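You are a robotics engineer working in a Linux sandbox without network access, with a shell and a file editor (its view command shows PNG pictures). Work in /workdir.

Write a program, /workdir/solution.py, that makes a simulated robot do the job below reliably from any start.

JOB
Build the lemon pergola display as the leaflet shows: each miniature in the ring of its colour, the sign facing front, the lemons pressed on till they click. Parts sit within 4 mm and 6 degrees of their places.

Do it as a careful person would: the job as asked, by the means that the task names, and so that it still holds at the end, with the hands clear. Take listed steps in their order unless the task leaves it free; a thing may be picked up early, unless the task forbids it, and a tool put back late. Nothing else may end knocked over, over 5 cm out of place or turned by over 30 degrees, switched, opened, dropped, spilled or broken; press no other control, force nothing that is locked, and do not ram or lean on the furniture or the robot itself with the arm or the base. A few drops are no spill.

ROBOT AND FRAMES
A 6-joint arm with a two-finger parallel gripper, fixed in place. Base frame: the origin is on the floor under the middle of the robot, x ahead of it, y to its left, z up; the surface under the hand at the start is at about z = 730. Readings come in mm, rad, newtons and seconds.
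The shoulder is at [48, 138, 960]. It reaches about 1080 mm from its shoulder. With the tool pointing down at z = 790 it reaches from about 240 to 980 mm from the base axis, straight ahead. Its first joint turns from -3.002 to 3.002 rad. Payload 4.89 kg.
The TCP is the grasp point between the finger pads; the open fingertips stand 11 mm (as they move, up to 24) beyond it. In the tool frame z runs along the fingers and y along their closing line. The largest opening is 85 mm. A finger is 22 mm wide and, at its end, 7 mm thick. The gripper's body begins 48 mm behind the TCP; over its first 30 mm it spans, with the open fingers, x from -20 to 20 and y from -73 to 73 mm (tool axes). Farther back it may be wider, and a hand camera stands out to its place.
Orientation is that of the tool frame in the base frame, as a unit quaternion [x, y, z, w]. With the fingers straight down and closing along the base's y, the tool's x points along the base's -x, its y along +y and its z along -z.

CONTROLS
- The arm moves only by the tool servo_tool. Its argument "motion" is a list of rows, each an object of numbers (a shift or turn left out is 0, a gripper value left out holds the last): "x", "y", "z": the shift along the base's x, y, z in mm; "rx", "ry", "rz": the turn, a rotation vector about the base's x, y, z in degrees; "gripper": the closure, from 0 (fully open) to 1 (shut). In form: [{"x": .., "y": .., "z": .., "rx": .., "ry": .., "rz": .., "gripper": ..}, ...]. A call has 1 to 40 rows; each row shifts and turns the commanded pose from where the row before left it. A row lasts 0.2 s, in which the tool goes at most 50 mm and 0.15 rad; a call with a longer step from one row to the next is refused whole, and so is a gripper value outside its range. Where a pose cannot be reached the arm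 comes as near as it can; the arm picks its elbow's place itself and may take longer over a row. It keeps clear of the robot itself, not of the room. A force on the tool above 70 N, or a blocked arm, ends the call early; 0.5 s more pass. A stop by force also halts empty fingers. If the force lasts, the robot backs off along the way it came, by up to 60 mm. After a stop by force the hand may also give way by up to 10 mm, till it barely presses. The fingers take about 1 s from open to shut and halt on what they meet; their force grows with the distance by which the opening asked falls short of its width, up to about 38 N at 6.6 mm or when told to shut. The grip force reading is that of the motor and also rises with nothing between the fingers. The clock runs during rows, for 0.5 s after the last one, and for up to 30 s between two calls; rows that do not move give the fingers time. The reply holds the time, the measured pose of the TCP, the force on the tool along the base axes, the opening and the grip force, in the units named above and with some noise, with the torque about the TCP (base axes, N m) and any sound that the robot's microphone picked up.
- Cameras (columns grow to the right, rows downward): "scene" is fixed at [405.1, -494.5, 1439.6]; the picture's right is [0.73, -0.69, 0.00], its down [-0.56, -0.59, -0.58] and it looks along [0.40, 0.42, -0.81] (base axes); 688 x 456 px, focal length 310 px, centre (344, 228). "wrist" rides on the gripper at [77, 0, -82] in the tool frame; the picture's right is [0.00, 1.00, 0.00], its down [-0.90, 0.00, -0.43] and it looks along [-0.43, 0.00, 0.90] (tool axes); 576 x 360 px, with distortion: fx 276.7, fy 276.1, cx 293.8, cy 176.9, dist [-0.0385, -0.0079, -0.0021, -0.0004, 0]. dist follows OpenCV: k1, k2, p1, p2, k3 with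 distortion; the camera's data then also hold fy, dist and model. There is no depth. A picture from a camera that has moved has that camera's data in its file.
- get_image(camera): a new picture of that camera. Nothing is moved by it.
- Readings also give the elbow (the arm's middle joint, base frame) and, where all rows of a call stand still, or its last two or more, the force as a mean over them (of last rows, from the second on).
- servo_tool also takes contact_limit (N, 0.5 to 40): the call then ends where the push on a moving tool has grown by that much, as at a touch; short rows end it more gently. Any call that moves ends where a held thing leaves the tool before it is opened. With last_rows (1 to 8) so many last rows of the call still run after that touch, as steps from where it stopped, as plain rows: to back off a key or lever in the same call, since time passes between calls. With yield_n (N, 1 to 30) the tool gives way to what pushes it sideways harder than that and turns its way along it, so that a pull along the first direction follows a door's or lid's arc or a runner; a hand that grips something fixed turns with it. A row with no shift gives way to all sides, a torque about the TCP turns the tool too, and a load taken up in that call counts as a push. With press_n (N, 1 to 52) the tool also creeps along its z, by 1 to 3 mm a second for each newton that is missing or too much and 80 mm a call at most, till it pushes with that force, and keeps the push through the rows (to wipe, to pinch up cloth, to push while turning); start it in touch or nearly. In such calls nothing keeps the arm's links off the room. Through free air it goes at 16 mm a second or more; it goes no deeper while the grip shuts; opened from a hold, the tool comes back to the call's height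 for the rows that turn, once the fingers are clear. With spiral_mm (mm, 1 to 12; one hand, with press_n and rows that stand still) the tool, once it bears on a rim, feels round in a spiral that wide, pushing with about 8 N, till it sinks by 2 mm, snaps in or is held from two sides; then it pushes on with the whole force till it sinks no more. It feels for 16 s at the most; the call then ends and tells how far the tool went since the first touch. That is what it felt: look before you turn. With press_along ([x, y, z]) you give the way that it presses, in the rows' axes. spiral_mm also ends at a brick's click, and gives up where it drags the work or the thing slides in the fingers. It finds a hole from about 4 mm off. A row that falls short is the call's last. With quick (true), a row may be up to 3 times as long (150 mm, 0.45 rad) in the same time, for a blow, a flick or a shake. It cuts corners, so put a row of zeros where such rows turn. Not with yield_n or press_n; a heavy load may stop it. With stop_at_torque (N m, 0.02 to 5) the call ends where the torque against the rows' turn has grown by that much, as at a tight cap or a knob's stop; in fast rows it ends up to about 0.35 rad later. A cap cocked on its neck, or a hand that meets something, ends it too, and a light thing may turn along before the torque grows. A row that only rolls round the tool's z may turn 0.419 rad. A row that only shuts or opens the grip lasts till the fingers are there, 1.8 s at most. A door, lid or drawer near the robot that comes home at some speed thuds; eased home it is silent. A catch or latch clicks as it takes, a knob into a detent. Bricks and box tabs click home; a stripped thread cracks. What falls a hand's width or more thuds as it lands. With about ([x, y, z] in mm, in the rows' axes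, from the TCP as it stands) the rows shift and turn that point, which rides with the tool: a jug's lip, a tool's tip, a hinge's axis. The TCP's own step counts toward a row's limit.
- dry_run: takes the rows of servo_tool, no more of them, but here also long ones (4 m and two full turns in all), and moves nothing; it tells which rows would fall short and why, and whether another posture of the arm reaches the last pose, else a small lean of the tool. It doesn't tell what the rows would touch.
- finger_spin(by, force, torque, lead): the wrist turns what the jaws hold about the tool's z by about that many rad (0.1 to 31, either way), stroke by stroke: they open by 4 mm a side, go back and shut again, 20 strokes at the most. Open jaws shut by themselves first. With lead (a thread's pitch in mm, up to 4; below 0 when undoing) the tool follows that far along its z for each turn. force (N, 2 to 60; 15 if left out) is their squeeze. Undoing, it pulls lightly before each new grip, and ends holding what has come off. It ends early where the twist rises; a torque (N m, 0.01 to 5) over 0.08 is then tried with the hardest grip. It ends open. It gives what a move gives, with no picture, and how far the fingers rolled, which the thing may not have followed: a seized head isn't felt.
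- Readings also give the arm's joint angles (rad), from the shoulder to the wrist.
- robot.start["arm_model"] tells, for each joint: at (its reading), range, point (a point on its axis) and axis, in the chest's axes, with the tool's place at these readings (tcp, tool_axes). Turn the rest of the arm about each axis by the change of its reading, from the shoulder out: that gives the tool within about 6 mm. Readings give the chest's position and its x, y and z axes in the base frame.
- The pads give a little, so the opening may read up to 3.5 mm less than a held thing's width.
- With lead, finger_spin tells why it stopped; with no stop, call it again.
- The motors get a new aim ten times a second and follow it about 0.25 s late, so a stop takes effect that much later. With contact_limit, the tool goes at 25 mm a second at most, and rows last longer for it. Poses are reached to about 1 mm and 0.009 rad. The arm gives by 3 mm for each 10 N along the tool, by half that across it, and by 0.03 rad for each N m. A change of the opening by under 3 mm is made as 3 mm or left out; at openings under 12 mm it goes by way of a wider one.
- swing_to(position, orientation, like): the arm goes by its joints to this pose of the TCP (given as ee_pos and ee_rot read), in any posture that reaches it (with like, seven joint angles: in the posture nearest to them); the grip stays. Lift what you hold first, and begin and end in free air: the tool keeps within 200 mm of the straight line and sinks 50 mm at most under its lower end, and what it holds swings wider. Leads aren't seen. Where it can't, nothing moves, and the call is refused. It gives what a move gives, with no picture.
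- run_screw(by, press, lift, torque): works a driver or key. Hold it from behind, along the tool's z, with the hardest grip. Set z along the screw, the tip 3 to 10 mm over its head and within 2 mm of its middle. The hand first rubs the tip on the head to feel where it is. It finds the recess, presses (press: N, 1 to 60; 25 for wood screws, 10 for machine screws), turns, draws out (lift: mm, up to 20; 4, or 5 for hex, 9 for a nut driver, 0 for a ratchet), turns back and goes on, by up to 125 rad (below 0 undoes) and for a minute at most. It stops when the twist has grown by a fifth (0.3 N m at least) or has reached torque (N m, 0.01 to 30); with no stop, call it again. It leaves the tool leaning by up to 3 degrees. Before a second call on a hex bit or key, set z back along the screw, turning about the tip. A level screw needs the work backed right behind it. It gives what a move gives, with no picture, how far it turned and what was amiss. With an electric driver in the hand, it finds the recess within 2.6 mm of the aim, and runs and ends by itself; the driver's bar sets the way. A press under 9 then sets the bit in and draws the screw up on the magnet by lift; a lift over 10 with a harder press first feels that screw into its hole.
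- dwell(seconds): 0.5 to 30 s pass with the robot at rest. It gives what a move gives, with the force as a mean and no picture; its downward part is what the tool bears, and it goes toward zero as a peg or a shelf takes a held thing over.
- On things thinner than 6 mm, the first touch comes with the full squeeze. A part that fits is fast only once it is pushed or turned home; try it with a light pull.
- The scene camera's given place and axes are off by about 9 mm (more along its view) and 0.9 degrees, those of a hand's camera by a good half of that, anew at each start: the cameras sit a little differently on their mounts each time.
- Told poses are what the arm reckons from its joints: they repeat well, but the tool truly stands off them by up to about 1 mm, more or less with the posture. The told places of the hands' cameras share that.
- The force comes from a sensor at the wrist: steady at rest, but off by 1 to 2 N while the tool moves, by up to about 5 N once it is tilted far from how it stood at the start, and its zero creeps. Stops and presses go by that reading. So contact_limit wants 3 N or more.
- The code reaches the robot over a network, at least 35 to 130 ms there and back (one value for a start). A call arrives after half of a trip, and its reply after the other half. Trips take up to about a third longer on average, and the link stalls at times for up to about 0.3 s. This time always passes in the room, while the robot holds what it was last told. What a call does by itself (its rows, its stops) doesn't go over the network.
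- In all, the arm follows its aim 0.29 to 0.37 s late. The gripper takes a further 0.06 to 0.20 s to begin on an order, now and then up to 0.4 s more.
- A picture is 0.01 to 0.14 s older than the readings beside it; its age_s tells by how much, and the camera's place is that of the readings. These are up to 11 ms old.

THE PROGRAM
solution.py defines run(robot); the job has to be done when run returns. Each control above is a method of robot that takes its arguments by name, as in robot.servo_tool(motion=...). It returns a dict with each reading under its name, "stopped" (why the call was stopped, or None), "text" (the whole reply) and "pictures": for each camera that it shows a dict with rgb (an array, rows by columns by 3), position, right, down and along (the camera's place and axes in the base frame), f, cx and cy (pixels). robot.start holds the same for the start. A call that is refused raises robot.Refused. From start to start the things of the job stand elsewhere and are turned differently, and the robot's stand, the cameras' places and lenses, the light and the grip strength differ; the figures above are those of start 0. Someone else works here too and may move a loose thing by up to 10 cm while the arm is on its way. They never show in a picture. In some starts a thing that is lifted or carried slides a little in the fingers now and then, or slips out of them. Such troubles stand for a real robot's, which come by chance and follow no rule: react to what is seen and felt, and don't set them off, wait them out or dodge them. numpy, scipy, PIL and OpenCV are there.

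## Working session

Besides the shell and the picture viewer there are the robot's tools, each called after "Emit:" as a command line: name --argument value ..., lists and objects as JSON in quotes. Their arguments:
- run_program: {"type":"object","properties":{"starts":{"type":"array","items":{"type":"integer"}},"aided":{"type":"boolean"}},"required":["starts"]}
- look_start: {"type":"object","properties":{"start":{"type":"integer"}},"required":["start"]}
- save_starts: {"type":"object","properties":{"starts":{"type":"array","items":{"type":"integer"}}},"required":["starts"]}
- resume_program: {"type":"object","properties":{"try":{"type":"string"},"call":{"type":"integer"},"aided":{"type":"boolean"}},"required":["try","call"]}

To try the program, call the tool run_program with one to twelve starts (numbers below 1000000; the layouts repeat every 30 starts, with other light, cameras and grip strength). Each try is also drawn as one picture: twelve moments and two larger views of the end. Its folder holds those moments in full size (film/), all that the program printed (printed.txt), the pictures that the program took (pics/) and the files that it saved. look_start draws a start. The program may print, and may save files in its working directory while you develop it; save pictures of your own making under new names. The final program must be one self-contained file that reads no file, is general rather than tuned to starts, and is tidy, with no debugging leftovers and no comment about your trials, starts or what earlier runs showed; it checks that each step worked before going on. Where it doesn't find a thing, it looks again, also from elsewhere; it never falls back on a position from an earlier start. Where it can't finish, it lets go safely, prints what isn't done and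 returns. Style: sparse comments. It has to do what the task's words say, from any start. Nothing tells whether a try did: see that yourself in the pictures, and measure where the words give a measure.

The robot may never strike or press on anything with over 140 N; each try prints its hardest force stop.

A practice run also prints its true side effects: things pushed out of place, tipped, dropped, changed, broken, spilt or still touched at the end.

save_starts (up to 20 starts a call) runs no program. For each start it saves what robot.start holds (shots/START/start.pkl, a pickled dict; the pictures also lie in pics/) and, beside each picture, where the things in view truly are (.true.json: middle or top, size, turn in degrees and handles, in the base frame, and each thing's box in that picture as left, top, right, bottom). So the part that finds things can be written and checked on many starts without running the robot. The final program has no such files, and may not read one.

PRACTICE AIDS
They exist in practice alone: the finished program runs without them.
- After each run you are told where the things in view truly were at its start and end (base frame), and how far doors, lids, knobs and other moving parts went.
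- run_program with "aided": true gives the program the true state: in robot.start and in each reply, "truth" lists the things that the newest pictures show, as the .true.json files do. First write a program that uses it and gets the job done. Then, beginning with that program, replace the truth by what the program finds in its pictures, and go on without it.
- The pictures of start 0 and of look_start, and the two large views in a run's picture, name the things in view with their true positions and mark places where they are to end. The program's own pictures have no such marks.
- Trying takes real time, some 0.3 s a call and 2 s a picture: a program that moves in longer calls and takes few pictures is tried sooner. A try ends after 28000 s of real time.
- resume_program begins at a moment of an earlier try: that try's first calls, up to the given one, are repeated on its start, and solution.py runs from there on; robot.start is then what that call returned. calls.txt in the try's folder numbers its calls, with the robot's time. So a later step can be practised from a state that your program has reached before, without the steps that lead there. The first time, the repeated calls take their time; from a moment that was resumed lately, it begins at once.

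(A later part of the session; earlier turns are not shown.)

```bash
cd /workdir && cat src/e_arm.py src/f_plan.py
```

```text
# ---------------------------------------------------------------- the arm

class Kinematics:
    """The six joints of the arm, in the posture that it starts in: elbow up, wrist not flipped."""

    def __init__(self, start):
        model = start["arm_model"]
        real = [0, 1, 3, 4, 5, 6]
        points = np.array(model["point"])[real] + start["chest position"]
        axes = np.array(model["axis"])[real]
        self.limits = np.array(model["range"])[real]
        self.base = points[0]
        self.upper, self.fore = (norm(np.cross(points[k + 1] - points[k], axes[1])) for k in (1, 2))
        self.aside = (points[4] - points[0]) @ axes[1]
        self.wrist = (points[4] - points[5]) @ axes[4]
        self.hand = (np.array(model["tcp"]) + start["chest position"] - points[4]) @ axes[5]

    def solve(self, T):
        """The joint angles for a tool pose, or None."""
        x, z = T[:3, 0], T[:3, 2]
        centre = T[:3, 3] - self.hand * z - self.base
        if norm(centre[:2]) < self.aside + 60:
            return None
        pan = np.arctan2(centre[1], centre[0]) - np.arcsin(self.aside / norm(centre[:2]))
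        out, left = np.array([np.cos(pan), np.sin(pan), 0]), np.array([-np.sin(pan), np.cos(pan), 0])
        back = unit(np.cross(left, z))
        joint = centre + self.wrist * back
        r, h = joint @ out, joint[2]
        cosine = (r * r + h * h - self.upper ** 2 - self.fore ** 2) / (2 * self.upper * self.fore)
        if abs(cosine) > 1:
            return None
        elbow = np.arccos(cosine)
        lift = np.arctan2(r, h) - np.arctan2(self.fore * np.sin(elbow), self.upper + self.fore * cosine)
        nod = lift + elbow + np.pi / 2 - (np.arctan2(-back @ out, -back[2]) + np.pi / 2) % (2 * np.pi) + np.pi / 2
        q = np.array([pan, lift, elbow, nod, np.arccos(np.clip(left @ z, -1, 1)),
                      np.arctan2(np.cross(back, x) @ z, back @ x)])
        spare = np.minimum(q - self.limits[:, 0], self.limits[:, 1] - q)
        # Bent further, the wrist would meet the forearm.
        bend = np.interp(abs(q[3] - 2.3), (1.2, 2.2), (2.5, 2.2))
        return q if (spare > [0.1, 0.1, 0.2, 0.1, 0.05, 0.06]).all() and 0.22 < q[4] < bend else None

    def chain(self, q):
        """The elbow, the three joints of the wrist and the tool's pose."""
        out, left = np.array([np.cos(q[0]), np.sin(q[0]), 0]), np.array([-np.sin(q[0]), np.cos(q[0]), 0])

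        def along(a):
            return np.sin(a) * out + np.cos(a) * Z

        elbow = self.base + self.upper * along(q[1])
        first = elbow + self.fore * along(q[1] + q[2])
        back = -along(q[1] + q[2] - q[3] + np.pi / 2)
        second = first + self.aside * left
        third = second - self.wrist * back
        z = np.cos(q[4]) * left + np.sin(q[4]) * np.cross(back, left)
        x = np.cos(q[5]) * back + np.sin(q[5]) * np.cross(z, back)
        T = shift(*third + self.hand * z)
        T[:3, :3] = np.c_[x, np.cross(z, x), z]
        return elbow, first, second, third, T

    def spheres(self, q):
        """Centres and radii of spheres that cover the forearm and the wrist."""
        elbow, first, second, third, T = self.chain(q)
        z = T[:3, 2]
        links = [(elbow, first, 50, 9), (first - 0.16 * (second - first), second, 52, 5),
                 (second - 0.2 * (third - second), third, 48, 4), (third - 25 * z, third + 80 * z, 45, 4)]
        return (np.vstack([np.linspace(a, b, n) for a, b, _, n in links]),
                np.concatenate([np.full(n, r) for _, _, r, n in links]))


class Arm:
    """Moves the tool and keeps the last readings and the commanded pose."""

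    def __init__(self, robot):
        self.robot = robot
        self.kin = Kinematics(robot.start)
        self.mount, self.white = np.eye(4), 220.0
        self.clicks = 0
        self.note(robot.start)
        self.aim = self.pose.copy()

    def note(self, reply):
        self.reply = reply
        self.pose = placed(twist(np.r_[0, 0, 0, Rotation.from_quat(reply["ee_rot"]).as_rotvec()]), reply["ee_pos"])
        self.opening = reply["gripper_width"]
        heard = " ".join(row for row in reply["text"].splitlines() if row.startswith("heard"))
        self.clicks += "snap" in heard or "click" in heard

    def path(self, start, goal, step=45.0):
        """Poses along the straight line to the goal, turning the way that the joints allow."""
        a, b = self.kin.solve(start), self.kin.solve(goal)
        way = goal[:3, 3] - start[:3, 3]
        spin = rotvec(goal @ inv(start))
        by_joints = a is not None and b is not None and (norm(spin) > 0.6 or abs(b[5] - a[5]) > 2)
        n = int(norm(way) / step + 0.999) or 1
        while True:
            poses = []
            for t in np.arange(1, n) / n:
                R = self.kin.chain(a + t * (b - a))[4] if by_joints else twist(np.r_[0, 0, 0, t * spin]) @ start
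                poses.append(placed(R, start[:3, 3] + t * way))
            poses.append(goal)
            widest = max(norm(rotvec(q @ inv(p))) for p, q in zip([start] + poses, poses))
            if widest < 0.145 or n > 150:
                return poses
            n = max(n + 1, int(n * widest / 0.145))

    def send(self, poses, opening=None, **options):
        """Runs through the poses; tells whether the tool got to the last one unstopped."""
        for k in range(0, len(poses), 40):
            rows, last = [], self.aim
            for T in poses[k:k + 40]:
                step = np.r_[T[:3, 3] - last[:3, 3], np.degrees(rotvec(T @ inv(last)))]
                rows.append(dict(zip(("x", "y", "z", "rx", "ry", "rz"), step.tolist())))
                last = T
            if opening is not None:
                rows[0]["gripper"] = float(np.clip(1 - opening / 85, 0, 1))
            try:
                self.note(self.robot.servo_tool(motion=rows, **options))
            except self.robot.Refused as refusal:
                raise Trouble(f"a move was refused ({refusal})") from refusal
            if self.reply["stopped"] or (norm(self.pose[:3, 3] - last[:3, 3]) > 12 and norm(self.reply["force"]) < 9):
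                way = [self.aim] + poses[k:k + 40]
                way = [placed(b, p) for a, b in zip(way, way[1:]) for p in np.linspace(a[:3, 3], b[:3, 3], 30)]
                on_line = min(way, key=lambda T: norm((T - self.pose)[:3, 3]))
                self.aim = on_line if "row's line" in self.reply["text"] else self.pose.copy()
                if 'as much as was asked' not in str(self.reply['stopped']): note('STOP', self.reply["stopped"], self.reply["force"], (self.pose - last)[:3, 3], [l for l in self.reply['text'].split('\n')[9:] if not l.startswith(('chest', 'joints allow', 'elbow'))])  # DEV
                return False
            self.aim = last
        return True

    def go(self, goal, step=45.0, opening=None, **options):
        return self.send(self.path(self.aim, goal, step), opening, **options)

    def resync(self):
        """Counts further moves from where the tool really is."""
        self.aim = self.pose.copy()

    def creep(self, goal, point, tolerance=0.35):
        """Shifts the tool until a point that rides with it stands where it would at the goal."""
        for _ in range(4):
            miss = apply(goal, point) - apply(self.pose, point)
            note('   creep', miss, 1000 * rotvec(self.pose @ inv(goal)))  # DEV
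            if norm(miss[:2]) < tolerance and abs(miss[2]) < 1.2:
                return
            self.go(shift(*miss * (0.8 if norm(miss) < 2 else 1)) @ self.aim, 2.0, contact_limit=5)

    def push(self, force, depth):
        """Goes down until the push has grown by so much."""
        return self.go(shift(z=-depth) @ self.aim, 1.5 if force < 10 else 2.5, contact_limit=force)

    def ease(self):
        """Takes a lasting downward push off the tool."""
        if self.reply["force"][2] > 7:
            self.go(shift(z=self.pose[2, 3] - self.aim[2, 3]) @ self.aim, 3)

    def grip(self, opening):
        self.note(self.robot.servo_tool(motion=[{"gripper": float(np.clip(1 - opening / 85, 0, 1))}]))

    def look(self):
        picture = self.robot.get_image(camera="wrist")["pictures"]["wrist"]
        return View(picture, self.pose, self.opening, self.mount, self.white)


def camera_pose(target, distance, yaw, lean):
    """The tool pose whose camera looks at the target from that far, leaning from the vertical towards yaw."""
    R = downward(yaw, lean - 25.5)
    sight = apply(turn(Z, yaw) @ turn(Y, -lean), -Z)
    return placed(R, np.asarray(target) - distance * sight - apply(R, CAMERA_AT))


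# ---------------------------------------------------------------- holds and places

class Hold:
    """A way to hold a part: the fingertips reach depth past the point, the pads are width apart."""

    def __init__(self, cost, point, R, depth, width, spare):
        self.cost, self.width, self.opening = cost, width, round(width + spare)
        self.tool = placed(R, np.add(point, (depth - fingertip(width)) * R[:3, 2]))


@lru_cache(maxsize=None)
def holds_for(shape, quarter=0):
    """The holds for a part, best first; a bar may lie some quarter turns from upright."""
    holds = []
    for (spare, extra), pitch in product(((14, 0), (7, 3)), range(-135, 136, 15)):
        cost, R, slant = extra + abs(pitch) / 15, downward(0, pitch), np.radians(abs(pitch))
        if shape is BOTTLE:
            if abs(pitch) <= 60:
                holds.append(Hold(cost, (0, 0, 95), R, 14 - abs(pitch) / 8, 17.7, spare))
            if abs(pitch) >= 30:
                holds.append(Hold(cost - 0.5, (0, 0, 48), R, 7, 30, spare))
        elif shape is POST:
            if abs(pitch) <= 60:
                holds.append(Hold(cost, (0, 0, 138), R, 17, 13.5, spare))
            if abs(pitch) >= 30:
                holds.append(Hold(cost, (0, 0, 100), R, (4.8 - 11 * abs(np.cos(slant))) / np.sin(slant), 13.5, spare))
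        elif shape is LEMON:
            holds.append(Hold(extra + abs(pitch) / 60 + 0.7 * (pitch < 0), (0, 0, 20), R, 7, 29.8, spare))
        elif abs(pitch) <= 45:
            lying = shift(*shape.middle) @ turn(X, -90 * quarter)
            width, height = shape.size[1:][::(-1) ** quarter]
            ends = [x for x in (70, -70, 110, -110) if abs(x) < shape.size[0] / 2 - 12]
            for x, side, shallow in product([0, 12, -12, 25, -25, 45, -45] + ends, (0, 180), (0, 3.5, 6)):
                low = max(2.2 - height / 2, height / 2 - 13.4) + shallow
                point = (x * np.cos(np.radians(side)), 0, low + 11 * np.sin(slant))
                best = -12 if shape is RAFTER else 0
                if low < height / 2 - 3:
                    holds.append(Hold(cost + abs(x - best) / 20 + shallow / 2, apply(lying, point),
                                      lying @ turn(Z, side) @ R, 0, width, spare))
    if shape is LEMON:
        # Skewed holds serve only to fetch a lemon out of a corner.
        for skew, pitch in product(range(0, 360, 15), range(-30, 31, 15)):
            R = downward(0, 90) @ turn(Z, skew) @ turn(Y, pitch)
            cost = 16 + abs(pitch) / 15 + 2 * abs(np.sin(np.radians(2 * skew)))
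            holds.append(Hold(cost, shape.middle, R, 4.5, np.ptp(shape.skin @ R[:3, 1]), 9))
    holds = [hold for hold in holds if gap(shape.boxes, apply(hold.tool, hand_skin(85)[2][0])) > 5]
    return sorted(holds, key=lambda hold: hold.cost)


def on_end(thing):
    return isinstance(thing.shape, Block) and abs(thing.pose[2, 0]) > 0.9


def quarter_of(thing):
    """How many quarter turns about its length a flat-faced part lies from upright."""
    if isinstance(thing.shape, Turned) or on_end(thing):
        return 0
    return round(heading(thing.pose[2, 2:0:-1]) / 90) % 4


def rolled(shape, T, degrees):
    return T @ shift(*shape.middle) @ turn(X, degrees) @ shift(*-shape.middle)


def settled(thing):
    """The thing once it has tipped onto its nearest face."""
    shape, T = thing.shape, thing.pose
    if isinstance(shape, Block) and not on_end(thing):
        flat = rolled(shape, T, 90 * quarter_of(thing) - heading(T[2, 2:0:-1]))
        T = shift(z=apply(T, shape.skin)[:, 2].min() - apply(flat, shape.skin)[:, 2].min()) @ flat
    return Thing(shape, T, thing.colour)


def variants(shape, T):
    """The poses in which a part looks the same as at T."""
    if isinstance(shape, Turned):
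        level = heading(T[2, :2]) if abs(T[2, 2]) < 0.9 else 0
        return [T @ turn(Z, level + a) for a in range(0, 360, 15)]
    return [T] if shape is SIGN else [T, T @ turn(Z, 180)]


def nearest_variant(shape, T, like):
    if isinstance(shape, Turned):
        return placed(swing(like[:3, 2], T[:3, 2]) @ like, T[:3, 3])
    return min(variants(shape, T), key=lambda V: norm(rotvec(V @ inv(like))))


def spanning(a, b, drop):
    """The level pose midway between two points, its x running from one to the other."""
    return shift(*(a + b) / 2 - drop * Z) @ turn(Z, heading(b - a))


class Site:
    """A place in the display: its part, its pose on the plinth, how far the part sinks in, and what it rests on."""

    def __init__(self, shape, x, y, z, sink, colour=None, on=(), yaw=0):
        self.shape, self.colour, self.sink, self.on = shape, colour, sink, on
        self.kind, self.plan, self.part = (shape, colour), shift(x, y, z) @ turn(Z, yaw), None
        self.clicked = self.doubtful = False

    def pose(self, plinth):
        """Where the part belongs, given how the parts under it really stand."""
        T = plinth @ self.plan
        points = []
        for site in self.on:
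            nominal, actual = plinth @ site.plan, site.part.pose
            if site.shape is POST:
                points.append(apply(actual, (0, 0, 180)))
            else:
                points.append(apply(nearest_variant(BEAM, actual, nominal), (self.plan[0, 3], 0, 0)))
        if not points:
            return T
        if len(points) == 2:
            T = spanning(*points, 0)
        return placed(T, np.r_[np.mean(points, 0)[:2], (plinth @ self.plan)[2, 3]])

    def __str__(self):
        x, y = self.plan[:2, 3]
        return f"{Thing(self.shape, self.plan, self.colour)} at ({x:.0f}, {y:.0f}) on the plinth"


POST_SINK, SIGN_SINK, LEMON_SINK = 22.0, 10.0, 12.7


def sites_in_order(colours):
    """The places of all parts, in the order of the leaflet."""
    shoulder = 157.2 - POST_SINK
    bottles = [Site(BOTTLE, x, y, -8, 8, colour) for (x, y), colour in zip(RINGS, colours)]
    posts = [Site(POST, x, y, -POST_SINK, POST_SINK) for x, y in HOLES]
    beams = [Site(BEAM, 0, HOLES[k][1], shoulder + 7.8, 30, on=posts[k:k + 2]) for k in (0, 2)]
    rafters = [Site(RAFTER, x, 0, shoulder + 11.9, 12, on=beams, yaw=90) for x in NOTCHES]
    lemons = [Site(LEMON, x, y, 186 - POST_SINK - LEMON_SINK, LEMON_SINK, on=[beams[y > 0]]) for x, y in HOLES]
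    return bottles + [Site(SIGN, 0, SLOT_Y, -SIGN_SINK, SIGN_SINK)] + posts + beams + rafters + lemons
```

```bash
cd /workdir && cat src/g_bench.py src/z_dev.py
```

```text
# ---------------------------------------------------------------- moving and looking

# Spots to look at from high above, counted from the plinth, and how far to lean.
SWEEP = [(-40, -200, 12), (-40, -370, 12), (150, -380, 28), (150, -200, 28), (170, 30, 32), (140, 230, 28),
         (140, 420, 28), (-60, 420, 12), (-60, 230, 12)]
BACK_SWEEP = [(280, 440, 42), (260, 220, 40), (260, 0, 40), (280, -220, 40), (280, -400, 42)]


class Bench:
    """What is known of the bench, and the ways to move and look about on it."""

    def __init__(self, robot):
        self.arm = Arm(robot)
        self.fixtures, self.loose, self.sites, self.misses = (), [], [], []
        self.plinth = self.held = self.hold = self.origin = self.view = None
        self.sweeps, self.failed = 0, Counter()

    def built(self):
        return [self.plinth] + [site.part for site in self.sites if site.part]

    def standing(self, *without):
        """The boxes of all things on the table."""
        return boxes_of(t for t in [*self.fixtures[1:], *self.built(), *self.loose] if t not in without)

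    def obstacles(self, *without):
        table, leaflet = self.fixtures[:2]
        return self.standing(*without) + table.boxes + moved(table.pose, ROOM) + [(B, h + 8) for B, h in leaflet.boxes]

    def clearance(self, T, opening, boxes, load=None):
        """The room around the arm, the hand and its load at a pose; below zero where it can't be taken."""
        q = self.arm.kin.solve(T)
        if q is None:
            return -99.0
        centres, radii = self.arm.kin.spheres(q)
        body = apply(T, hand_skin(85)[2][0][::7])
        room = min((distances(boxes, centres) - radii).min() - 10,
                   (norm(body[:, None] - centres[:9], axis=2) - radii[:9]).min() + 10)
        for points, margin in hand_skin(round(opening)) + ([] if load is None else [(load, 0)]):
            if room > 0:
                room = min(room, gap(boxes, apply(T, points)) - margin)
        return room

    def load(self):
        return self.held and apply(self.held.pose, self.held.shape.skin[::3])

    def raised(self, T, z):
        """The pose lifted to z, and drawn in towards the shoulder as far as the reach needs."""
        T = placed(T, np.r_[T[:2, 3], max(z, T[2, 3])])
        inward = unit((self.arm.kin.base - T[:3, 3]) * [1, 1, 0])
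        poses = (shift(*inward * d) @ T for d in range(0, 330, 15))
        return next((P for P in poses if self.arm.kin.solve(shift(*-8 * inward) @ P) is not None), T)

    def routes(self, start, goal):
        """Ways to try, as lists of stops: straight, over the top, and with a swing aside at either end."""
        def aside(T, way):
            pan, inward = [(0, 0), (12, 0), (0, 0.1), (-12, 0)][way]
            P = shift(*base) @ turn(Z, pan) @ shift(*-base - inward * (T[:3, 3] - base) * [1, 1, 0]) @ T
            return self.raised(P, T[2, 3] + 30) if way else T

        top, base = max(start[2, 3], goal[2, 3]), self.arm.kin.base
        if norm((goal - start)[:2, 3]) > 200:
            tallest = max([apply(t.pose, t.shape.skin)[:, 2].max() for t in self.loose], default=0)
            hang = 25 if self.held is None else start[2, 3] - apply(start, self.load())[:, 2].min()
            top = max(top, tallest + hang + 20)
        if top < min(start[2, 3], goal[2, 3]) + 60 or norm((goal - start)[:2, 3]) <= 200:
            yield [goal]
        for asides in [(0, 0), (0, 1), (1, 0), (1, 1), (2, 0), (0, 2), (3, 0), (0, 3)]:
            out, back = map(aside, (start, goal), asides)
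            for z in top + np.array([0, 40, 90, 150, 220]):
                a, b = self.raised(out, z), self.raised(back, z)
                yield [out, a, b, back, goal]
                inner = self.raised(placed(downward(), self.plinth.pose[:3, 3] * [0.6, 1, 1]), z)
                yield [out, a, inner, b, back, goal]

    def travel(self, goal, opening=None):
        """Takes the hand to a pose by a way that is clear of everything known."""
        start, boxes, load = self.arm.aim, self.obstacles(), self.load()
        width = max(self.arm.opening, opening or 0)
        ends = [(T, self.clearance(T, width, boxes, load)) for T in (start, goal)]
        if ends[1][1] < -4:
            raise Trouble("there is no room for the hand")
        legs = {}

        def spare(poses):
            """How much of the room that it should have a way keeps."""
            joints = [self.arm.kin.solve(T) for T in poses]
            if any(q is None for q in joints[1:]):
                return 0
            if np.abs(np.diff([q for q in joints if q is not None], axis=0)).max(initial=0) > 0.7:
                return 0
            least = 1
            for T in poses[1:]:
                need = min([22] + [min(room - 2, 5) + 0.12 * (norm((T - E)[:2, 3]) + 80 * norm(rotvec(T @ inv(E))))
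                                   for E, room in ends])
                least = min(least, 1 - (need - self.clearance(T, width, boxes, load)) / max(need, 1))
                if least < 0.3:
                    break
            return least

        def leg(a, b):
            key = a.tobytes() + b.tobytes()
            if key not in legs:
                poses = self.arm.path(a, b, 30 if self.held else 40)
                legs[key] = spare([a] + poses), poses + [b] * 2
            return legs[key]

        for care in (1, 0.6, 0.3):
            for stops in self.routes(start, goal):
                pairs = [(a, b) for a, b in zip([start] + stops, stops) if not np.allclose(a, b, atol=1e-3)]
                if all(leg(a, b)[0] >= care for a, b in pairs):
                    if care < 1: note('tight way', care)  # DEV
                    if not self.arm.send([T for a, b in pairs for T in leg(a, b)[1]][:-2], opening):
                        raise Trouble(f"the arm was stopped on its way ({self.arm.reply['stopped']})")
                    return
        raise Trouble("there is no clear way for the arm")

    def look(self):
        self.view = self.arm.look()
        return self.view

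    def look_at(self, thing, earlier=(), distance=190):
        """Takes a near picture of a thing, from another side than the earlier views."""
        shape, target = thing.shape, thing.middle
        points = apply(thing.pose, shape.skin[::len(shape.skin) // 25 + 1])
        corners = apply(thing.pose, shape.middle + skin([(np.eye(4), shape.size / 2 + 6)], 999))
        now, boxes, blockers = self.arm.kin.solve(self.arm.aim), self.obstacles(), self.standing(thing)
        side = unit(np.cross(Z, thing.pose[:3, 0]))
        camera, options = inv(self.view.tool) @ self.view.pose, []
        for yaw, pitch, aside, far in product(range(0, 360, 30), (-15, 5, 25, 45), (0, -0.5, 0.5), (1, 1.3, 1.7)):
            R = downward(yaw, pitch)
            sight = (R @ camera)[:3, :3] @ unit(np.array([aside, -0.12, 1]))
            T = placed(R, target - far * distance * sight - apply(R, camera[:3, 3]))
            q = self.arm.kin.solve(T)
            if q is not None:
                apart = min([angle(sight, target - view.eye) for view in earlier], default=90)
                edge_on = 6 * max(0, 0.5 - abs(sight @ side)) if isinstance(shape, Block) else 0
                options.append((0.25 * np.abs(q - now).max() if now is not None else 0, max(0, 45 - apart) / 12,
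                                1.5 * far, abs(angle(sight, -Z) - 33) / 25, 0.3 * abs(aside), edge_on, T))
        best = (np.inf, None)
        for *costs, T in sorted(options, key=lambda o: sum(o[:-1])):
            if sum(costs) >= best[0]:
                break
            view = self.view.moved_to(T)
            cost = sum(costs) + 4 * (1 - view.sees(points, blockers).mean()) + 3 * (1 - view.sees(corners).mean())
            if cost < best[0] and self.clearance(T, 85, boxes) > 25:
                best = cost, T
        if best[1] is None:
            raise Trouble(f"the {thing} can't be looked at")
        self.travel(best[1], 85)
        return self.look()

    def aim_at(self, target, height, lean, yaw=0):
        """A pose that looks at the target from a height, leaning more where the reach is short."""
        for more in range(0, 41, 4):
            way = yaw if more == 0 else heading(target - self.arm.kin.base) * min(1, more / 12)
            T = camera_pose(target, height / np.cos(np.radians(lean + more)), way, lean + more)
            if self.arm.kin.solve(shift(x=10) @ T) is not None:
                return T
        return None

    def fly(self, T):
        if self.fixtures:
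            self.travel(T, 85)
        elif not self.arm.go(T, opening=85):
            raise Trouble("the arm was stopped on its way")

    def sweep(self, centre, offsets):
        """Pictures of the whole bench, from high above it."""
        views = []
        for dx, dy, lean in offsets:
            T = self.aim_at(centre + [dx, dy, 0], 335, lean)
            if T is not None and (not self.fixtures or self.clearance(T, 85, self.obstacles()) > 20):
                self.fly(T)
                views.append(self.look())
        return views

    def settle_in(self):
        """Finds the plinth, calibrates the camera on it, and looks over the bench."""
        ahead = np.array([690.0, -60.0, TABLE_Z])
        for dx, dy in ((0, 0), (-60, -150), (-60, 150), (100, 0)):
            self.fly(self.aim_at(ahead + [dx, dy, 0], 420, 20))
            views = [self.look()]
            T, merit = find_plinth(views[0], TABLE_Z + PLINTH_HEIGHT)
            if merit > 0.55:
                break
        else:
            raise Trouble("the plinth is not to be seen")
        for distance, yaw, lean in ((230, 0, 8), (260, 0, 45), (220, -75, 20), (220, 75, 20)):
            P = camera_pose(T[:3, 3], distance, yaw, lean)
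            if self.arm.kin.solve(P) is not None:
                self.fly(P)
                views.append(self.look())
        self.arm.mount, T = calibrate(views, T, self.arm.mount)
        self.arm.white = np.median([sample(v.rgb, v.project(apply(T, [line((-80, 50, 0), (80, 50, 0))[0]])))[0]
                                    for v in views[1:]], (0, 1))
        self.fly(placed(downward(), np.r_[T[:2, 3] - [80, 0], T[2, 3] + 240]))
        views += self.sweep(T[:3, 3] - PLINTH_HEIGHT * Z, SWEEP)
        shown = [v for v in views if support(PLINTH, T, [v])[1] > 100]
        self.arm.mount, T = calibrate(shown, T, self.arm.mount)
        for view in views:
            view.adjust(self.arm.mount, self.arm.white)
        self.plinth = Thing(PLINTH, T)
        self.sites = sites_in_order(ring_colours(views[1:5], T))
        self.fixtures = find_fixtures(views, T[:3, 3], T[2, 3] - PLINTH_HEIGHT)
        self.search(views)
        note('settled', self.arm.mount[:3, 3], T[:3, 3], heading(T[:, 0]), len(self.loose), [s.colour for s in self.sites[:5]])  # DEV

    def wanted(self):
        return [site.kind for site in self.sites if not site.part]

    def search(self, views):
        """Finds the loose parts in the views, and looks further back on the bench where some are missing."""
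        self.loose = find_parts(self.wanted(), views, self.fixtures, self.built(), self.loose, self.misses)
        if len(self.loose) < len(self.wanted()):
            views += self.sweep(apply(self.fixtures[0].pose, (190, 0, 0)), BACK_SWEEP)
            self.loose = find_parts(self.wanted(), views, self.fixtures, self.built(), self.loose, self.misses)

    def survey(self):
        """Looks over the whole bench again, since things are not where they were."""
        table, old = self.fixtures[0].pose, self.plinth.pose
        self.sweeps += 1
        jog = np.array([(0, 0, 0), (30, 45, 8), (-30, -25, -5)][self.sweeps % 3])
        views = self.sweep(apply(table, (190, 0, 0)), np.array([(0, 0, 8), (0, -90, 16)] + SWEEP + [(0, 90, 16)]) + jog)
        self.shift_display(find_plinth_again(views, old, moved(inv(old), boxes_of(self.built()[1:]))))
        with suppress(Trouble):
            self.fixtures = find_fixtures(views, self.plinth.pose[:3, 3], table[2, 3])
        self.search(views)
        note('surveyed', len(self.loose), len(self.wanted()), (self.plinth.pose - old)[:3, 3], things=self.loose, views=views)  # DEV

    def shift_display(self, plinth):
        change = plinth @ inv(self.plinth.pose)
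        for thing in self.built():
            thing.pose = change @ thing.pose


def ring_colours(views, plinth):
    """The colour of each ring on the plinth."""
    misses = []
    for x, y in RINGS:
        points = apply(plinth, circle(x, y, 0, 19, 24)[0])
        pixels = np.vstack([sample(v.log, v.project(points)[None])[0][v.sees(points)] for v in views])
        hue = cv2.cvtColor(np.exp(np.median(pixels, 0))[None, None], cv2.COLOR_RGB2HSV)[0, 0, 0]
        misses.append([abs((hue - TINTS[colour][0] + 180) % 360 - 180) for colour in COLOURS])
    return [COLOURS[k] for k in linear_sum_assignment(np.square(misses))[1]]




# ------- dev harness
import pickle, time, traceback, os
LOG = []
class Proxy:
    def __init__(self, robot, calls=0):
        self.r, self.start, self.Refused, self.calls = robot, robot.start, robot.Refused, calls
    def __getattr__(self, name):
        f = getattr(self.r, name)
        def call(**k):
            out = f(**k); self.calls += 1
            if 't' in out: NOW[0] = out['t']
            for l in out['text'].split('\n'):
                if any(w in l for w in ('sound', 'heard', 'click', 'thud')) and name != 'get_image': note('SOUND', l)
            return out
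        return call
NOW = [0.0]; ROBOT = [None]
def fmt(x):
    if isinstance(x, (float, np.floating)): return f'{x:.2f}'
    if isinstance(x, (np.ndarray, list, tuple)): return '[' + ' '.join(f'{v:.1f}' if isinstance(v, (float, np.floating)) and not isinstance(x, tuple) else fmt(v) for v in x) + ']'
    return str(x)
def note(*a, things=(), views=()):
    text = f'{ROBOT[0].calls:4d} {NOW[0]:6.1f} ' + ' '.join(fmt(x) for x in a)
    open('log.txt', 'a').write(text + '\n')
    if views: LOG.append((text, [(t.shape.name, t.pose.copy(), t.colour) for t in things], [v.call for v in views]))
SHOTS = {}
def _look(self):
    picture = self.robot.get_image(camera="wrist")["pictures"]["wrist"]
    v = View(picture, self.pose, self.opening, self.mount, self.white); v.call = self.robot.calls
    SHOTS[v.call] = ({k: x for k, x in picture.items() if k != 'rgb'}, self.pose.copy(), self.opening)
    return v
Arm.look = _look
Arm.error = lambda self: ((self.pose - self.aim)[:3, 3], 1000 * rotvec(self.pose @ inv(self.aim)))
SH = {s.name: s for s in (PLINTH, BEAM, RAFTER, SIGN, BOTTLE, POST, LEMON, TABLE, LEAFLET, RACK_TRAY, RAIL_TRAY, DISPLAY)}
def pack(t): return t and (t.shape.name, t.pose.copy(), t.colour)
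def unpack(t): return t and Thing(SH[t[0]], t[1], t[2])
CK = {}
def checkpoint(b):
    CK[ROBOT[0].calls] = dict(fixtures=[pack(t) for t in b.fixtures], loose=[pack(t) for t in b.loose], plinth=pack(b.plinth), parts=[pack(s.part) for s in b.sites],
        colours=[s.colour for s in b.sites[:5]], mount=b.arm.mount, white=b.arm.white, aim=b.arm.aim.copy(), model=b.arm.kin.__dict__.copy(), last=(b.arm.pose.copy(), b.arm.opening))
    note('--- checkpoint', sum(bool(s.part) for s in b.sites), 'cpu', time.process_time()); dump(b)
def dump(b):
    pickle.dump(dict(log=LOG, shots=SHOTS, ck=CK, mount=b.arm.mount, white=b.arm.white), open('dump.pkl', 'wb'))
def restore(b, c):
    b.fixtures = tuple(map(unpack, c['fixtures'])); b.loose = list(map(unpack, c['loose'])); b.plinth = unpack(c['plinth'])
    b.sites = sites_in_order(c['colours'])
    for s, p in zip(b.sites, c['parts']): s.part = unpack(p); s.clicked = bool(p) and s.shape is LEMON
    b.arm.mount, b.arm.white = c['mount'], c['white']
_run = run
def run(robot):
    ROBOT[0] = robot = Proxy(robot)
    builders = []
    init, settle = Builder.__init__, Builder.settle_in
    def _init(self, r):
        if RESUME:
            c = pickle.load(open(f'/workdir/runs/{RESUME[0]}/dump.pkl', 'rb'))['ck'][RESUME[1]]
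            Kinematics.__init__ = lambda k, s: k.__dict__.update(c['model'])
            if 'ee_pos' not in r.start:
                r.start = dict(r.start, ee_pos=c['last'][0][:3, 3], ee_rot=Rotation.from_matrix(c['last'][0][:3, :3]).as_quat(), gripper_width=c['last'][1])
            def _settle(self):
                restore(self, c); robot.calls = RESUME[2]; self.arm.note(robot.dwell(seconds=0.5)); self.arm.resync(); self.look()
            Builder.settle_in = _settle
        init(self, r); builders.append(self)
    Builder.__init__ = _init
    try:
        _run(robot)
    except Exception:
        note('CRASH', traceback.format_exc()[-700:]); print(traceback.format_exc()[-200:])
    finally:
        Builder.__init__, Builder.settle_in = init, settle
        if builders: dump(builders[0])
    print('calls', robot.calls, 'cpu', round(time.process_time()))
```

```bash
cd /workdir && sed -n 1,300p src/h_build.py
```

```text
# ---------------------------------------------------------------- handling

BACK, LIFT = 65.0, 40.0
# Where to feel for a part's place, along the finger pads and across them.
JOGS = [(0, 0), (0, 0), (2.3, 0), (-2.3, 0), (0, 1.2), (0, -1.2), (4.6, 0), (-4.6, 0)]


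def between_pads(shape, T):
    """A part's pose in the tool frame, once the closing pads have centred it and turned it flat against them."""
    if shape is LEMON:
        R = np.eye(4)
    elif isinstance(shape, Turned):
        R = swing(T[:3, 2], T[:3, 2] * [1, 0, 1])
    else:
        face = T[:3, 1 + np.abs(T[1, 1:3]).argmax()]
        R = swing(face, Y * np.sign(face[1]))
    T = shift(z=15) @ R @ shift(z=-15) @ T
    return shift(y=-apply(T, shape.middle)[1]) @ T


def starts_for(thing, askew):
    """The poses, with their costs, that a part may be taken for: closing fingers turn a bar that they meet askew."""
    if isinstance(thing.shape, Turned):
        return [(0, T) for T in variants(thing.shape, thing.pose)]
    return [(abs(a) / 5, rolled(thing.shape, thing.pose, a)) for a in range(-askew, askew + 1, 7)]


class Handler(Bench):
    """Takes parts up and puts them down."""

    def inspect(self, thing):
        """Looks at a loose part from two sides and updates it and its neighbours; gives the views."""
        views = [self.look_at(thing)]
        views.append(self.look_at(thing, views))
        z, blockers = self.fixtures[0].pose[2, 3], self.standing(thing)
        place = shift(*thing.middle[:2], z) @ turn(Z, heading(thing.pose[:, 2 if thing.shape is LEMON else 0]))
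        under = boxes_of([*self.fixtures[2:], self.plinth])
        rivals = [Thing(thing.shape, T) for T in ways_to_rest(thing.shape, place, under)]
        seen, merit = identify([thing] + rivals, views, blockers, 7.0, True)
        note('inspect', thing, seen.middle, seen.middle - thing.middle, 'tilt', angle(seen.pose[:3, 2], Z), 'merit', merit, things=[seen], views=views)  # DEV
        if merit < merit_needed(seen, self.fixtures[0]):
            self.misses.append(copy.copy(thing))
            raise Trouble(f"the {thing} is not where it was")
        thing.pose = seen.pose
        for other in self.neighbours(thing, 50):
            blockers = self.standing(other)
            seen = refit(other, views, blockers, 3.0, 0.5)
            if merit_of(seen, views, blockers) > max(other.shape.likely, merit_of(other, views, blockers) + 0.05):
                other.pose = seen.pose
        return views

    def neighbours(self, thing, reach):
        gaps = [(gap(t.boxes, apply(thing.pose, thing.shape.skin), reach), t) for t in self.loose if t is not thing]
        return [t for room, t in sorted(gaps, key=lambda g: g[0]) if room < reach]

    def lying_on(self, thing):
        """The loose parts that a thing would take along when it is lifted."""
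        above = np.vstack([apply(shift(z=z) @ thing.pose, thing.shape.skin) for z in (8, 16, 24)])
        return [t for t in self.neighbours(thing, 20) if gap(t.boxes, above) < -2 and t.middle[2] > thing.middle[2]]

    def best_pose(self, choices, opening, boxes, rise, bound):
        """Of choices (cost, tool pose), the cheapest at which the hand can come, grip and leave."""
        options, now = [], self.arm.kin.solve(self.arm.aim)
        for cost, T in choices:
            cost += (angle(T[:3, 2], -Z) / 30) ** 2
            q = self.arm.kin.solve(T) if cost < bound else None
            if q is not None:
                wrist = 0.1 * abs(q[5]) + (0 if now is None else 0.05 * abs(q[5] - now[5]))
                options.append((cost + wrist + 3 * (abs(q[5]) > 2.85), T))
        best = (bound, None)
        for cost, T in sorted(options, key=lambda o: o[0]):
            if cost >= best[0]:
                break
            ways = (shift(z=rise) @ T, T @ shift(z=-BACK), shift(z=6) @ T, T @ shift(z=-25), shift(z=rise / 2) @ T)
            reached = all(self.arm.kin.solve(P) is not None for P in ways[:2])
            room = np.inf if reached and self.clearance(T, opening, boxes) > 0.7 else 0
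            for P in ways:
                if room > 1:
                    room = min(room, self.clearance(P, opening, boxes))
            if room > 1 and cost + max(0, 16 / room - 2) < best[0]:
                best = cost + max(0, 16 / room - 2), T
        return best

    def effort(self, thing, boxes, bound=30.0, holds=None, askew=35):
        """The cost of the easiest way to take a part from among the boxes."""
        starts = starts_for(thing, askew)
        for hold in holds_for(thing.shape, quarter_of(thing)) if holds is None else holds:
            if hold.cost < bound:
                tools = [(cost + hold.cost, T @ hold.tool) for cost, T in starts]
                bound = self.best_pose(tools, hold.opening, boxes, LIFT, bound)[0]
        return bound

    def plan(self, thing, goals, rise, askew=14, bound=30.0, later=()):
        """The best way to take a part to one of the goals: (cost, hold, pose to pick, pose to place), or None.

        The hand has to keep clear of the boxes in later, too, at the goal.
        """
        boxes, starts, best = self.obstacles(thing), starts_for(thing, askew), None
        for hold in holds_for(thing.shape, quarter_of(thing)):
            if hold.cost >= bound:
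                break
            first, pick = self.best_pose([(cost + 1.5 * self.failed[hold], T @ hold.tool) for cost, T in starts],
                                         hold.opening, boxes, LIFT, bound - hold.cost)
            if pick is not None:
                second, place = self.best_pose([(0, T @ hold.tool) for T in goals], hold.opening, boxes + list(later),
                                               rise, bound - hold.cost - first)
                if place is not None:
                    bound = hold.cost + first + second
                    best = bound, hold, pick, place
        return best

    def pick(self, thing, hold, T, views):
        """Grips a part with the tool at T and lifts it."""
        arm, self.hold = self.arm, hold
        arm.grip(hold.opening)
        self.travel(T @ shift(z=-BACK))
        arm.resync()
        view, blockers = self.look(), self.standing(thing)
        seen = refit(thing, views + [view], blockers, doubt=0.3)
        merit = merit_of(seen, [view], blockers)
        note('hover', seen.middle - thing.middle, 'merit', merit, things=[seen], views=[view])  # DEV
        if merit < 0.6 * thing.shape.likely and support(seen.shape, seen.pose, [view], blockers)[0] < 0.5:
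            raise Trouble(f"the {thing} is not where it was")
        T, thing.pose = shift(*seen.middle - thing.middle) @ T, seen.pose
        near = T @ shift(z=8 - BACK)
        arm.send(arm.path(arm.aim, near, 8) + arm.path(near, T, 5), contact_limit=6)
        if apply(inv(T), arm.pose[:3, 3])[2] < -3.5:
            arm.go(T @ shift(z=-BACK), 10)
            raise Trouble(f"the fingers met something on their way to the {thing}")
        arm.grip(0)
        note('shut', arm.opening, arm.reply["force"], (arm.pose - T)[:3, 3])  # DEV
        if not 0.6 * hold.width < arm.opening < hold.width + 7.5:
            arm.grip(max(hold.opening, arm.opening + 8))
            arm.go(T @ shift(z=-BACK), 10)
            raise Trouble(f"the fingers did not close on the {thing}")
        self.loose.remove(thing)
        seat = between_pads(thing.shape, inv(arm.pose) @ thing.pose)
        self.held = Thing(thing.shape, nearest_variant(thing.shape, seat, inv(hold.tool)), thing.colour)
        self.origin = self.in_hand().pose
        if not arm.go(shift(z=LIFT) @ arm.aim, 5, contact_limit=30):
            raise Trouble(f"the {thing} did not come away")

    def in_hand(self):
        """The held part, in the base frame."""
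        return Thing(self.held.shape, self.arm.pose @ self.held.pose, self.held.colour)

    def holding(self):
        return self.held is not None and self.arm.opening > 0.55 * self.hold.width

    def sight(self, T):
        """Finds how the part sits in the fingers, from pictures at T and beside it; gives them."""
        boxes, views = self.obstacles(), []
        asides = [shift(x, y, 8) @ T for x, y in product((-9, 9), repeat=2)]
        for pose in (max(asides, key=lambda P: self.clearance(P, self.arm.opening, boxes, self.load())), T):
            self.travel(pose)
            if not self.holding():
                raise Trouble(f"the {self.held} has slipped out")
            views.append(self.look())
        view = copy.copy(views[1])
        view.twin = views[0]
        part, pads = self.in_hand(), self.arm.pose @ shift(z=15)
        pads = placed(swing(pads[:3, 2], np.cross(pads[:3, 1], np.cross(pads[:3, 1], Z))) @ pads, pads[:3, 3])
        # One picture tells little about depth, so it must speak clearly for a slide. The sign shows only its edge.
        along = Z if isinstance(part.shape, Turned) else X
        fits, slides = [], [(0, 0, 0.15, 0.02, 0.001), (0.05, 0, 0.1, 3, 0.06), (0.17, 0, 3, 3, 0.06)]
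        slides += [(0.3, slid, 3, 3, 0.06) for slid in (-45, -30, -15, 15, 30, 45) if part.shape is not LEMON]
        for doubt, slid, level, down, swivel in slides[:1] if part.shape is SIGN else slides:
            T, merit = fit(part.shape, part.pose @ shift(*slid * along), [view], (level, 0.25, down, 0.004, swivel, 0.004),
                           10 * (down > 1), self.standing(), pads)
            fits.append((merit - doubt, T))
            if doubt < 0.2 or merit - doubt >= max(f[0] for f in fits): note('in hand', doubt, (inv(pads) @ T @ inv(part.pose) @ pads)[:3, 3], np.degrees(rotvec(inv(pads) @ T @ inv(part.pose) @ pads)), 'merit', merit, things=[Thing(part.shape, T), part], views=views)  # DEV
        self.held.pose = inv(self.arm.pose) @ max(fits, key=lambda f: f[0])[1]
        return views

    def release(self):
        """Opens the fingers and draws them back; gives the part as it was let go."""
        self.arm.ease()
        part = self.in_hand()
        self.arm.grip(max(self.hold.opening, self.arm.opening + 7))
        self.held = None
        self.arm.go(self.arm.aim @ shift(z=-BACK), 10)
        return part

    def set_down(self, goal):
        """Puts the held part down at a pose, as a loose part."""
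        self.sight(shift(z=LIFT) @ goal @ inv(self.held.pose))
        T = goal @ inv(self.held.pose)
        self.travel(shift(z=25) @ T)
        self.arm.creep(shift(z=25) @ T, self.held.pose[:3, 3])
        self.arm.push(4, 27.5)
        note('set down', self.arm.pose[2, 3] - T[2, 3])  # DEV
        if self.arm.pose[2, 3] > T[2, 3] + 6:
            self.arm.go(shift(z=LIFT) @ T, 10)
            raise Trouble(f"the {self.held} met something on its way down")
        self.loose.append(settled(self.release()))

    def free_places(self, thing, R):
        """Poses with the turn R, at any heading, on bare stretches of the table and the trays; handiest first."""
        shape, places = thing.shape, []
        points = apply(R, skin([(np.eye(4), shape.size / 2)], 20))
        topples = isinstance(shape, Turned) or on_end(Thing(shape, R))
        for ground in (self.fixtures[0], *self.fixtures[2:]):
            B, half = ground.boxes[0]
            others = [b for b in self.obstacles(thing) if b[0][2, 3] + b[1][2] > B[2, 3] + half[2] + 2]
            far = [min(half[0], 380 - half[0]), half[1]]
            edge = max(45, 0.6 * np.ptp(points[:, 2])) if topples and ground.shape is TABLE else 12
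            for x, y, yaw in product(*[np.arange(-h, f, 35) for h, f in zip(half, far)], range(0, 180, 30)):
                T = shift(x, y, half[2] - points[:, 2].min()) @ turn(Z, yaw)
                flat = apply(T, points)[:, :2]
                reach = norm((B @ T)[:2, 3] - self.arm.kin.base[:2])
                if 420 < reach < 880 and (flat > edge - half[:2]).all() and (flat < np.subtract(far, edge)).all():
                    room = gap(others, apply(B @ T, points), 60)
                    if room > 12 and norm((B @ T)[:2, 3] - thing.middle[:2]) > 40:
                        apart = min(norm((B @ T - self.plinth.pose)[:2, 3]), 350)
                        inland = min((B @ T - self.fixtures[0].pose)[0, 3], 160) if topples else 0
                        places.append((abs(reach - 640) / 10 - room - apart / 5 - inland / 4, B @ T))
        return [T @ turn(Z, yaw) @ R @ shift(*-shape.middle)
                for _, T in sorted(places, key=lambda p: p[0]) for yaw in (0, 180)]


# ---------------------------------------------------------------- building

class Builder(Handler):
    """Puts the parts in their places, in the order of the leaflet."""

    trouble = "a part would not stay in its place"

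    def track(self, views):
        """Follows the plinth, and the parts on it, in views that show it."""
        blockers = self.standing(self.plinth) + (self.in_hand().boxes if self.held else [])
        T, merit = fit(PLINTH, self.plinth.pose, views, (3, 3, 1, 0, 0, 0.02), 5, blockers)
        count = support(PLINTH, T, views, blockers)[1]
        note('  track', (T - self.plinth.pose)[:3, 3], heading(T[:, 0]) - heading(self.plinth.pose[:, 0]), (merit, count), things=[Thing(PLINTH, T)], views=views)  # DEV
        if count > 60:
            if merit < 0.45:
                raise Trouble("the plinth is not where it was")
            self.shift_display(T)

    def target(self, site):
        """The tool pose that puts the held part in its place."""
        goal = nearest_variant(site.shape, site.pose(self.plinth.pose), self.in_hand().pose)
        return goal @ inv(self.held.pose)

    def level_sign(self, T):
        """Rests the sign on the plinth in front of its slot, which turns it straight in the fingers again."""
        arm, foot = self.arm, self.held.pose[:3, 3]
        T = shift(*-9 * self.plinth.pose[:3, 1] + SIGN_SINK * Z) @ T
        arm.go(shift(z=16) @ T, 6)
        arm.push(12, 24)
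        high = (apply(arm.pose, foot) - apply(T, foot))[2]
        note('levelled', high)  # DEV
        self.held.pose = inv(arm.pose) @ shift(z=-high) @ arm.pose @ self.held.pose
        arm.go(shift(z=22) @ arm.aim, 6)

    def lead_in(self, T):
        """Wiggles one corner of the sign into the slot and up to its end, so that the other corner clears the rim."""
        def tool(end, tilt, outward, aside, high):
            move = shift(end * (65 + outward), aside, high) @ turn(Y, end * tilt) @ shift(-65 * end)
            return T @ self.held.pose @ move @ inv(self.held.pose)

        arm, boxes, near = self.arm, self.obstacles(), np.copysign(1, self.hold.tool[0, 3])
        end = max((near, -near), key=lambda end: min(2, self.clearance(tool(end, 7, 0, 0, 5), arm.opening, boxes)))
        stops = [(7, -4, 0, 13), (7, -4, 0, 10), (7, -4, 1.1, 9), (7, -4, -1.1, 7.5), (7, -4, 1.1, 6), (7, -4, 0, 4.5),
                 (7, 1.4, 0, 4.5), (3.5, 1.7, 0, 4.5), (0, 1.7, 0, 5), (0, 0.5, 0, 3)]
        poses = [tool(end, *stop) for a, b in zip(stops, stops[1:]) for stop in np.linspace(a, b, 4)]
        arm.go(shift(z=4) @ poses[0], 6)
        arm.creep(poses[0], apply(self.held.pose, (65 * end, 0, 0)))
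        arm.send([arm.aim @ inv(poses[0]) @ pose for pose in poses], contact_limit=12)
        note('led in', end, arm.reply['stopped'], arm.reply['force'], arm.reply['wrist_torque'])  # DEV

    def insert(self, site, attempt):
        """Lets the held part down into its place; tells whether it went in. Later attempts feel about for it."""
        arm, shape = self.arm, site.shape
        self.travel(shift(z=site.sink + 12) @ self.target(site))
        self.track([self.look()])
        if shape is SIGN and attempt:
            self.level_sign(self.target(site))
        T, foot, clicks = self.target(site), self.held.pose[:3, 3].copy(), arm.clicks
        along = unit(np.cross(T[:3, 1], Z))
        T = shift(*JOGS[attempt] @ np.array([along, np.cross(Z, along)])) @ T
        if shape is SIGN:
            self.lead_in(T)
        else:
            arm.creep(shift(z=site.sink + 3) @ T, foot)

        def high():
            return (apply(arm.pose, foot) - apply(T, foot))[2]

        def entered():
            return high() < site.sink - 2

        def seated():
            return arm.clicks > clicks if shape is LEMON else high() < (0.8 if isinstance(shape, Turned) else 3.2)

        arm.push(5, site.sink + 10)
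        note('lowered', 'high', high(), (apply(arm.pose, foot) - apply(T, foot))[:2], arm.reply["force"], arm.reply["wrist_torque"])  # DEV
        if not seated() and shape is not RAFTER and (entered() or shape in (BOTTLE, POST)):
            arm.push(11, high() + 10)
            note('pushed', 'high', high(), (apply(arm.pose, foot) - apply(T, foot))[:2], arm.reply["force"], arm.reply["wrist_torque"])  # DEV
        if not seated() and entered() and (isinstance(shape, Turned) or (attempt >= 2 and shape is not RAFTER)):
```

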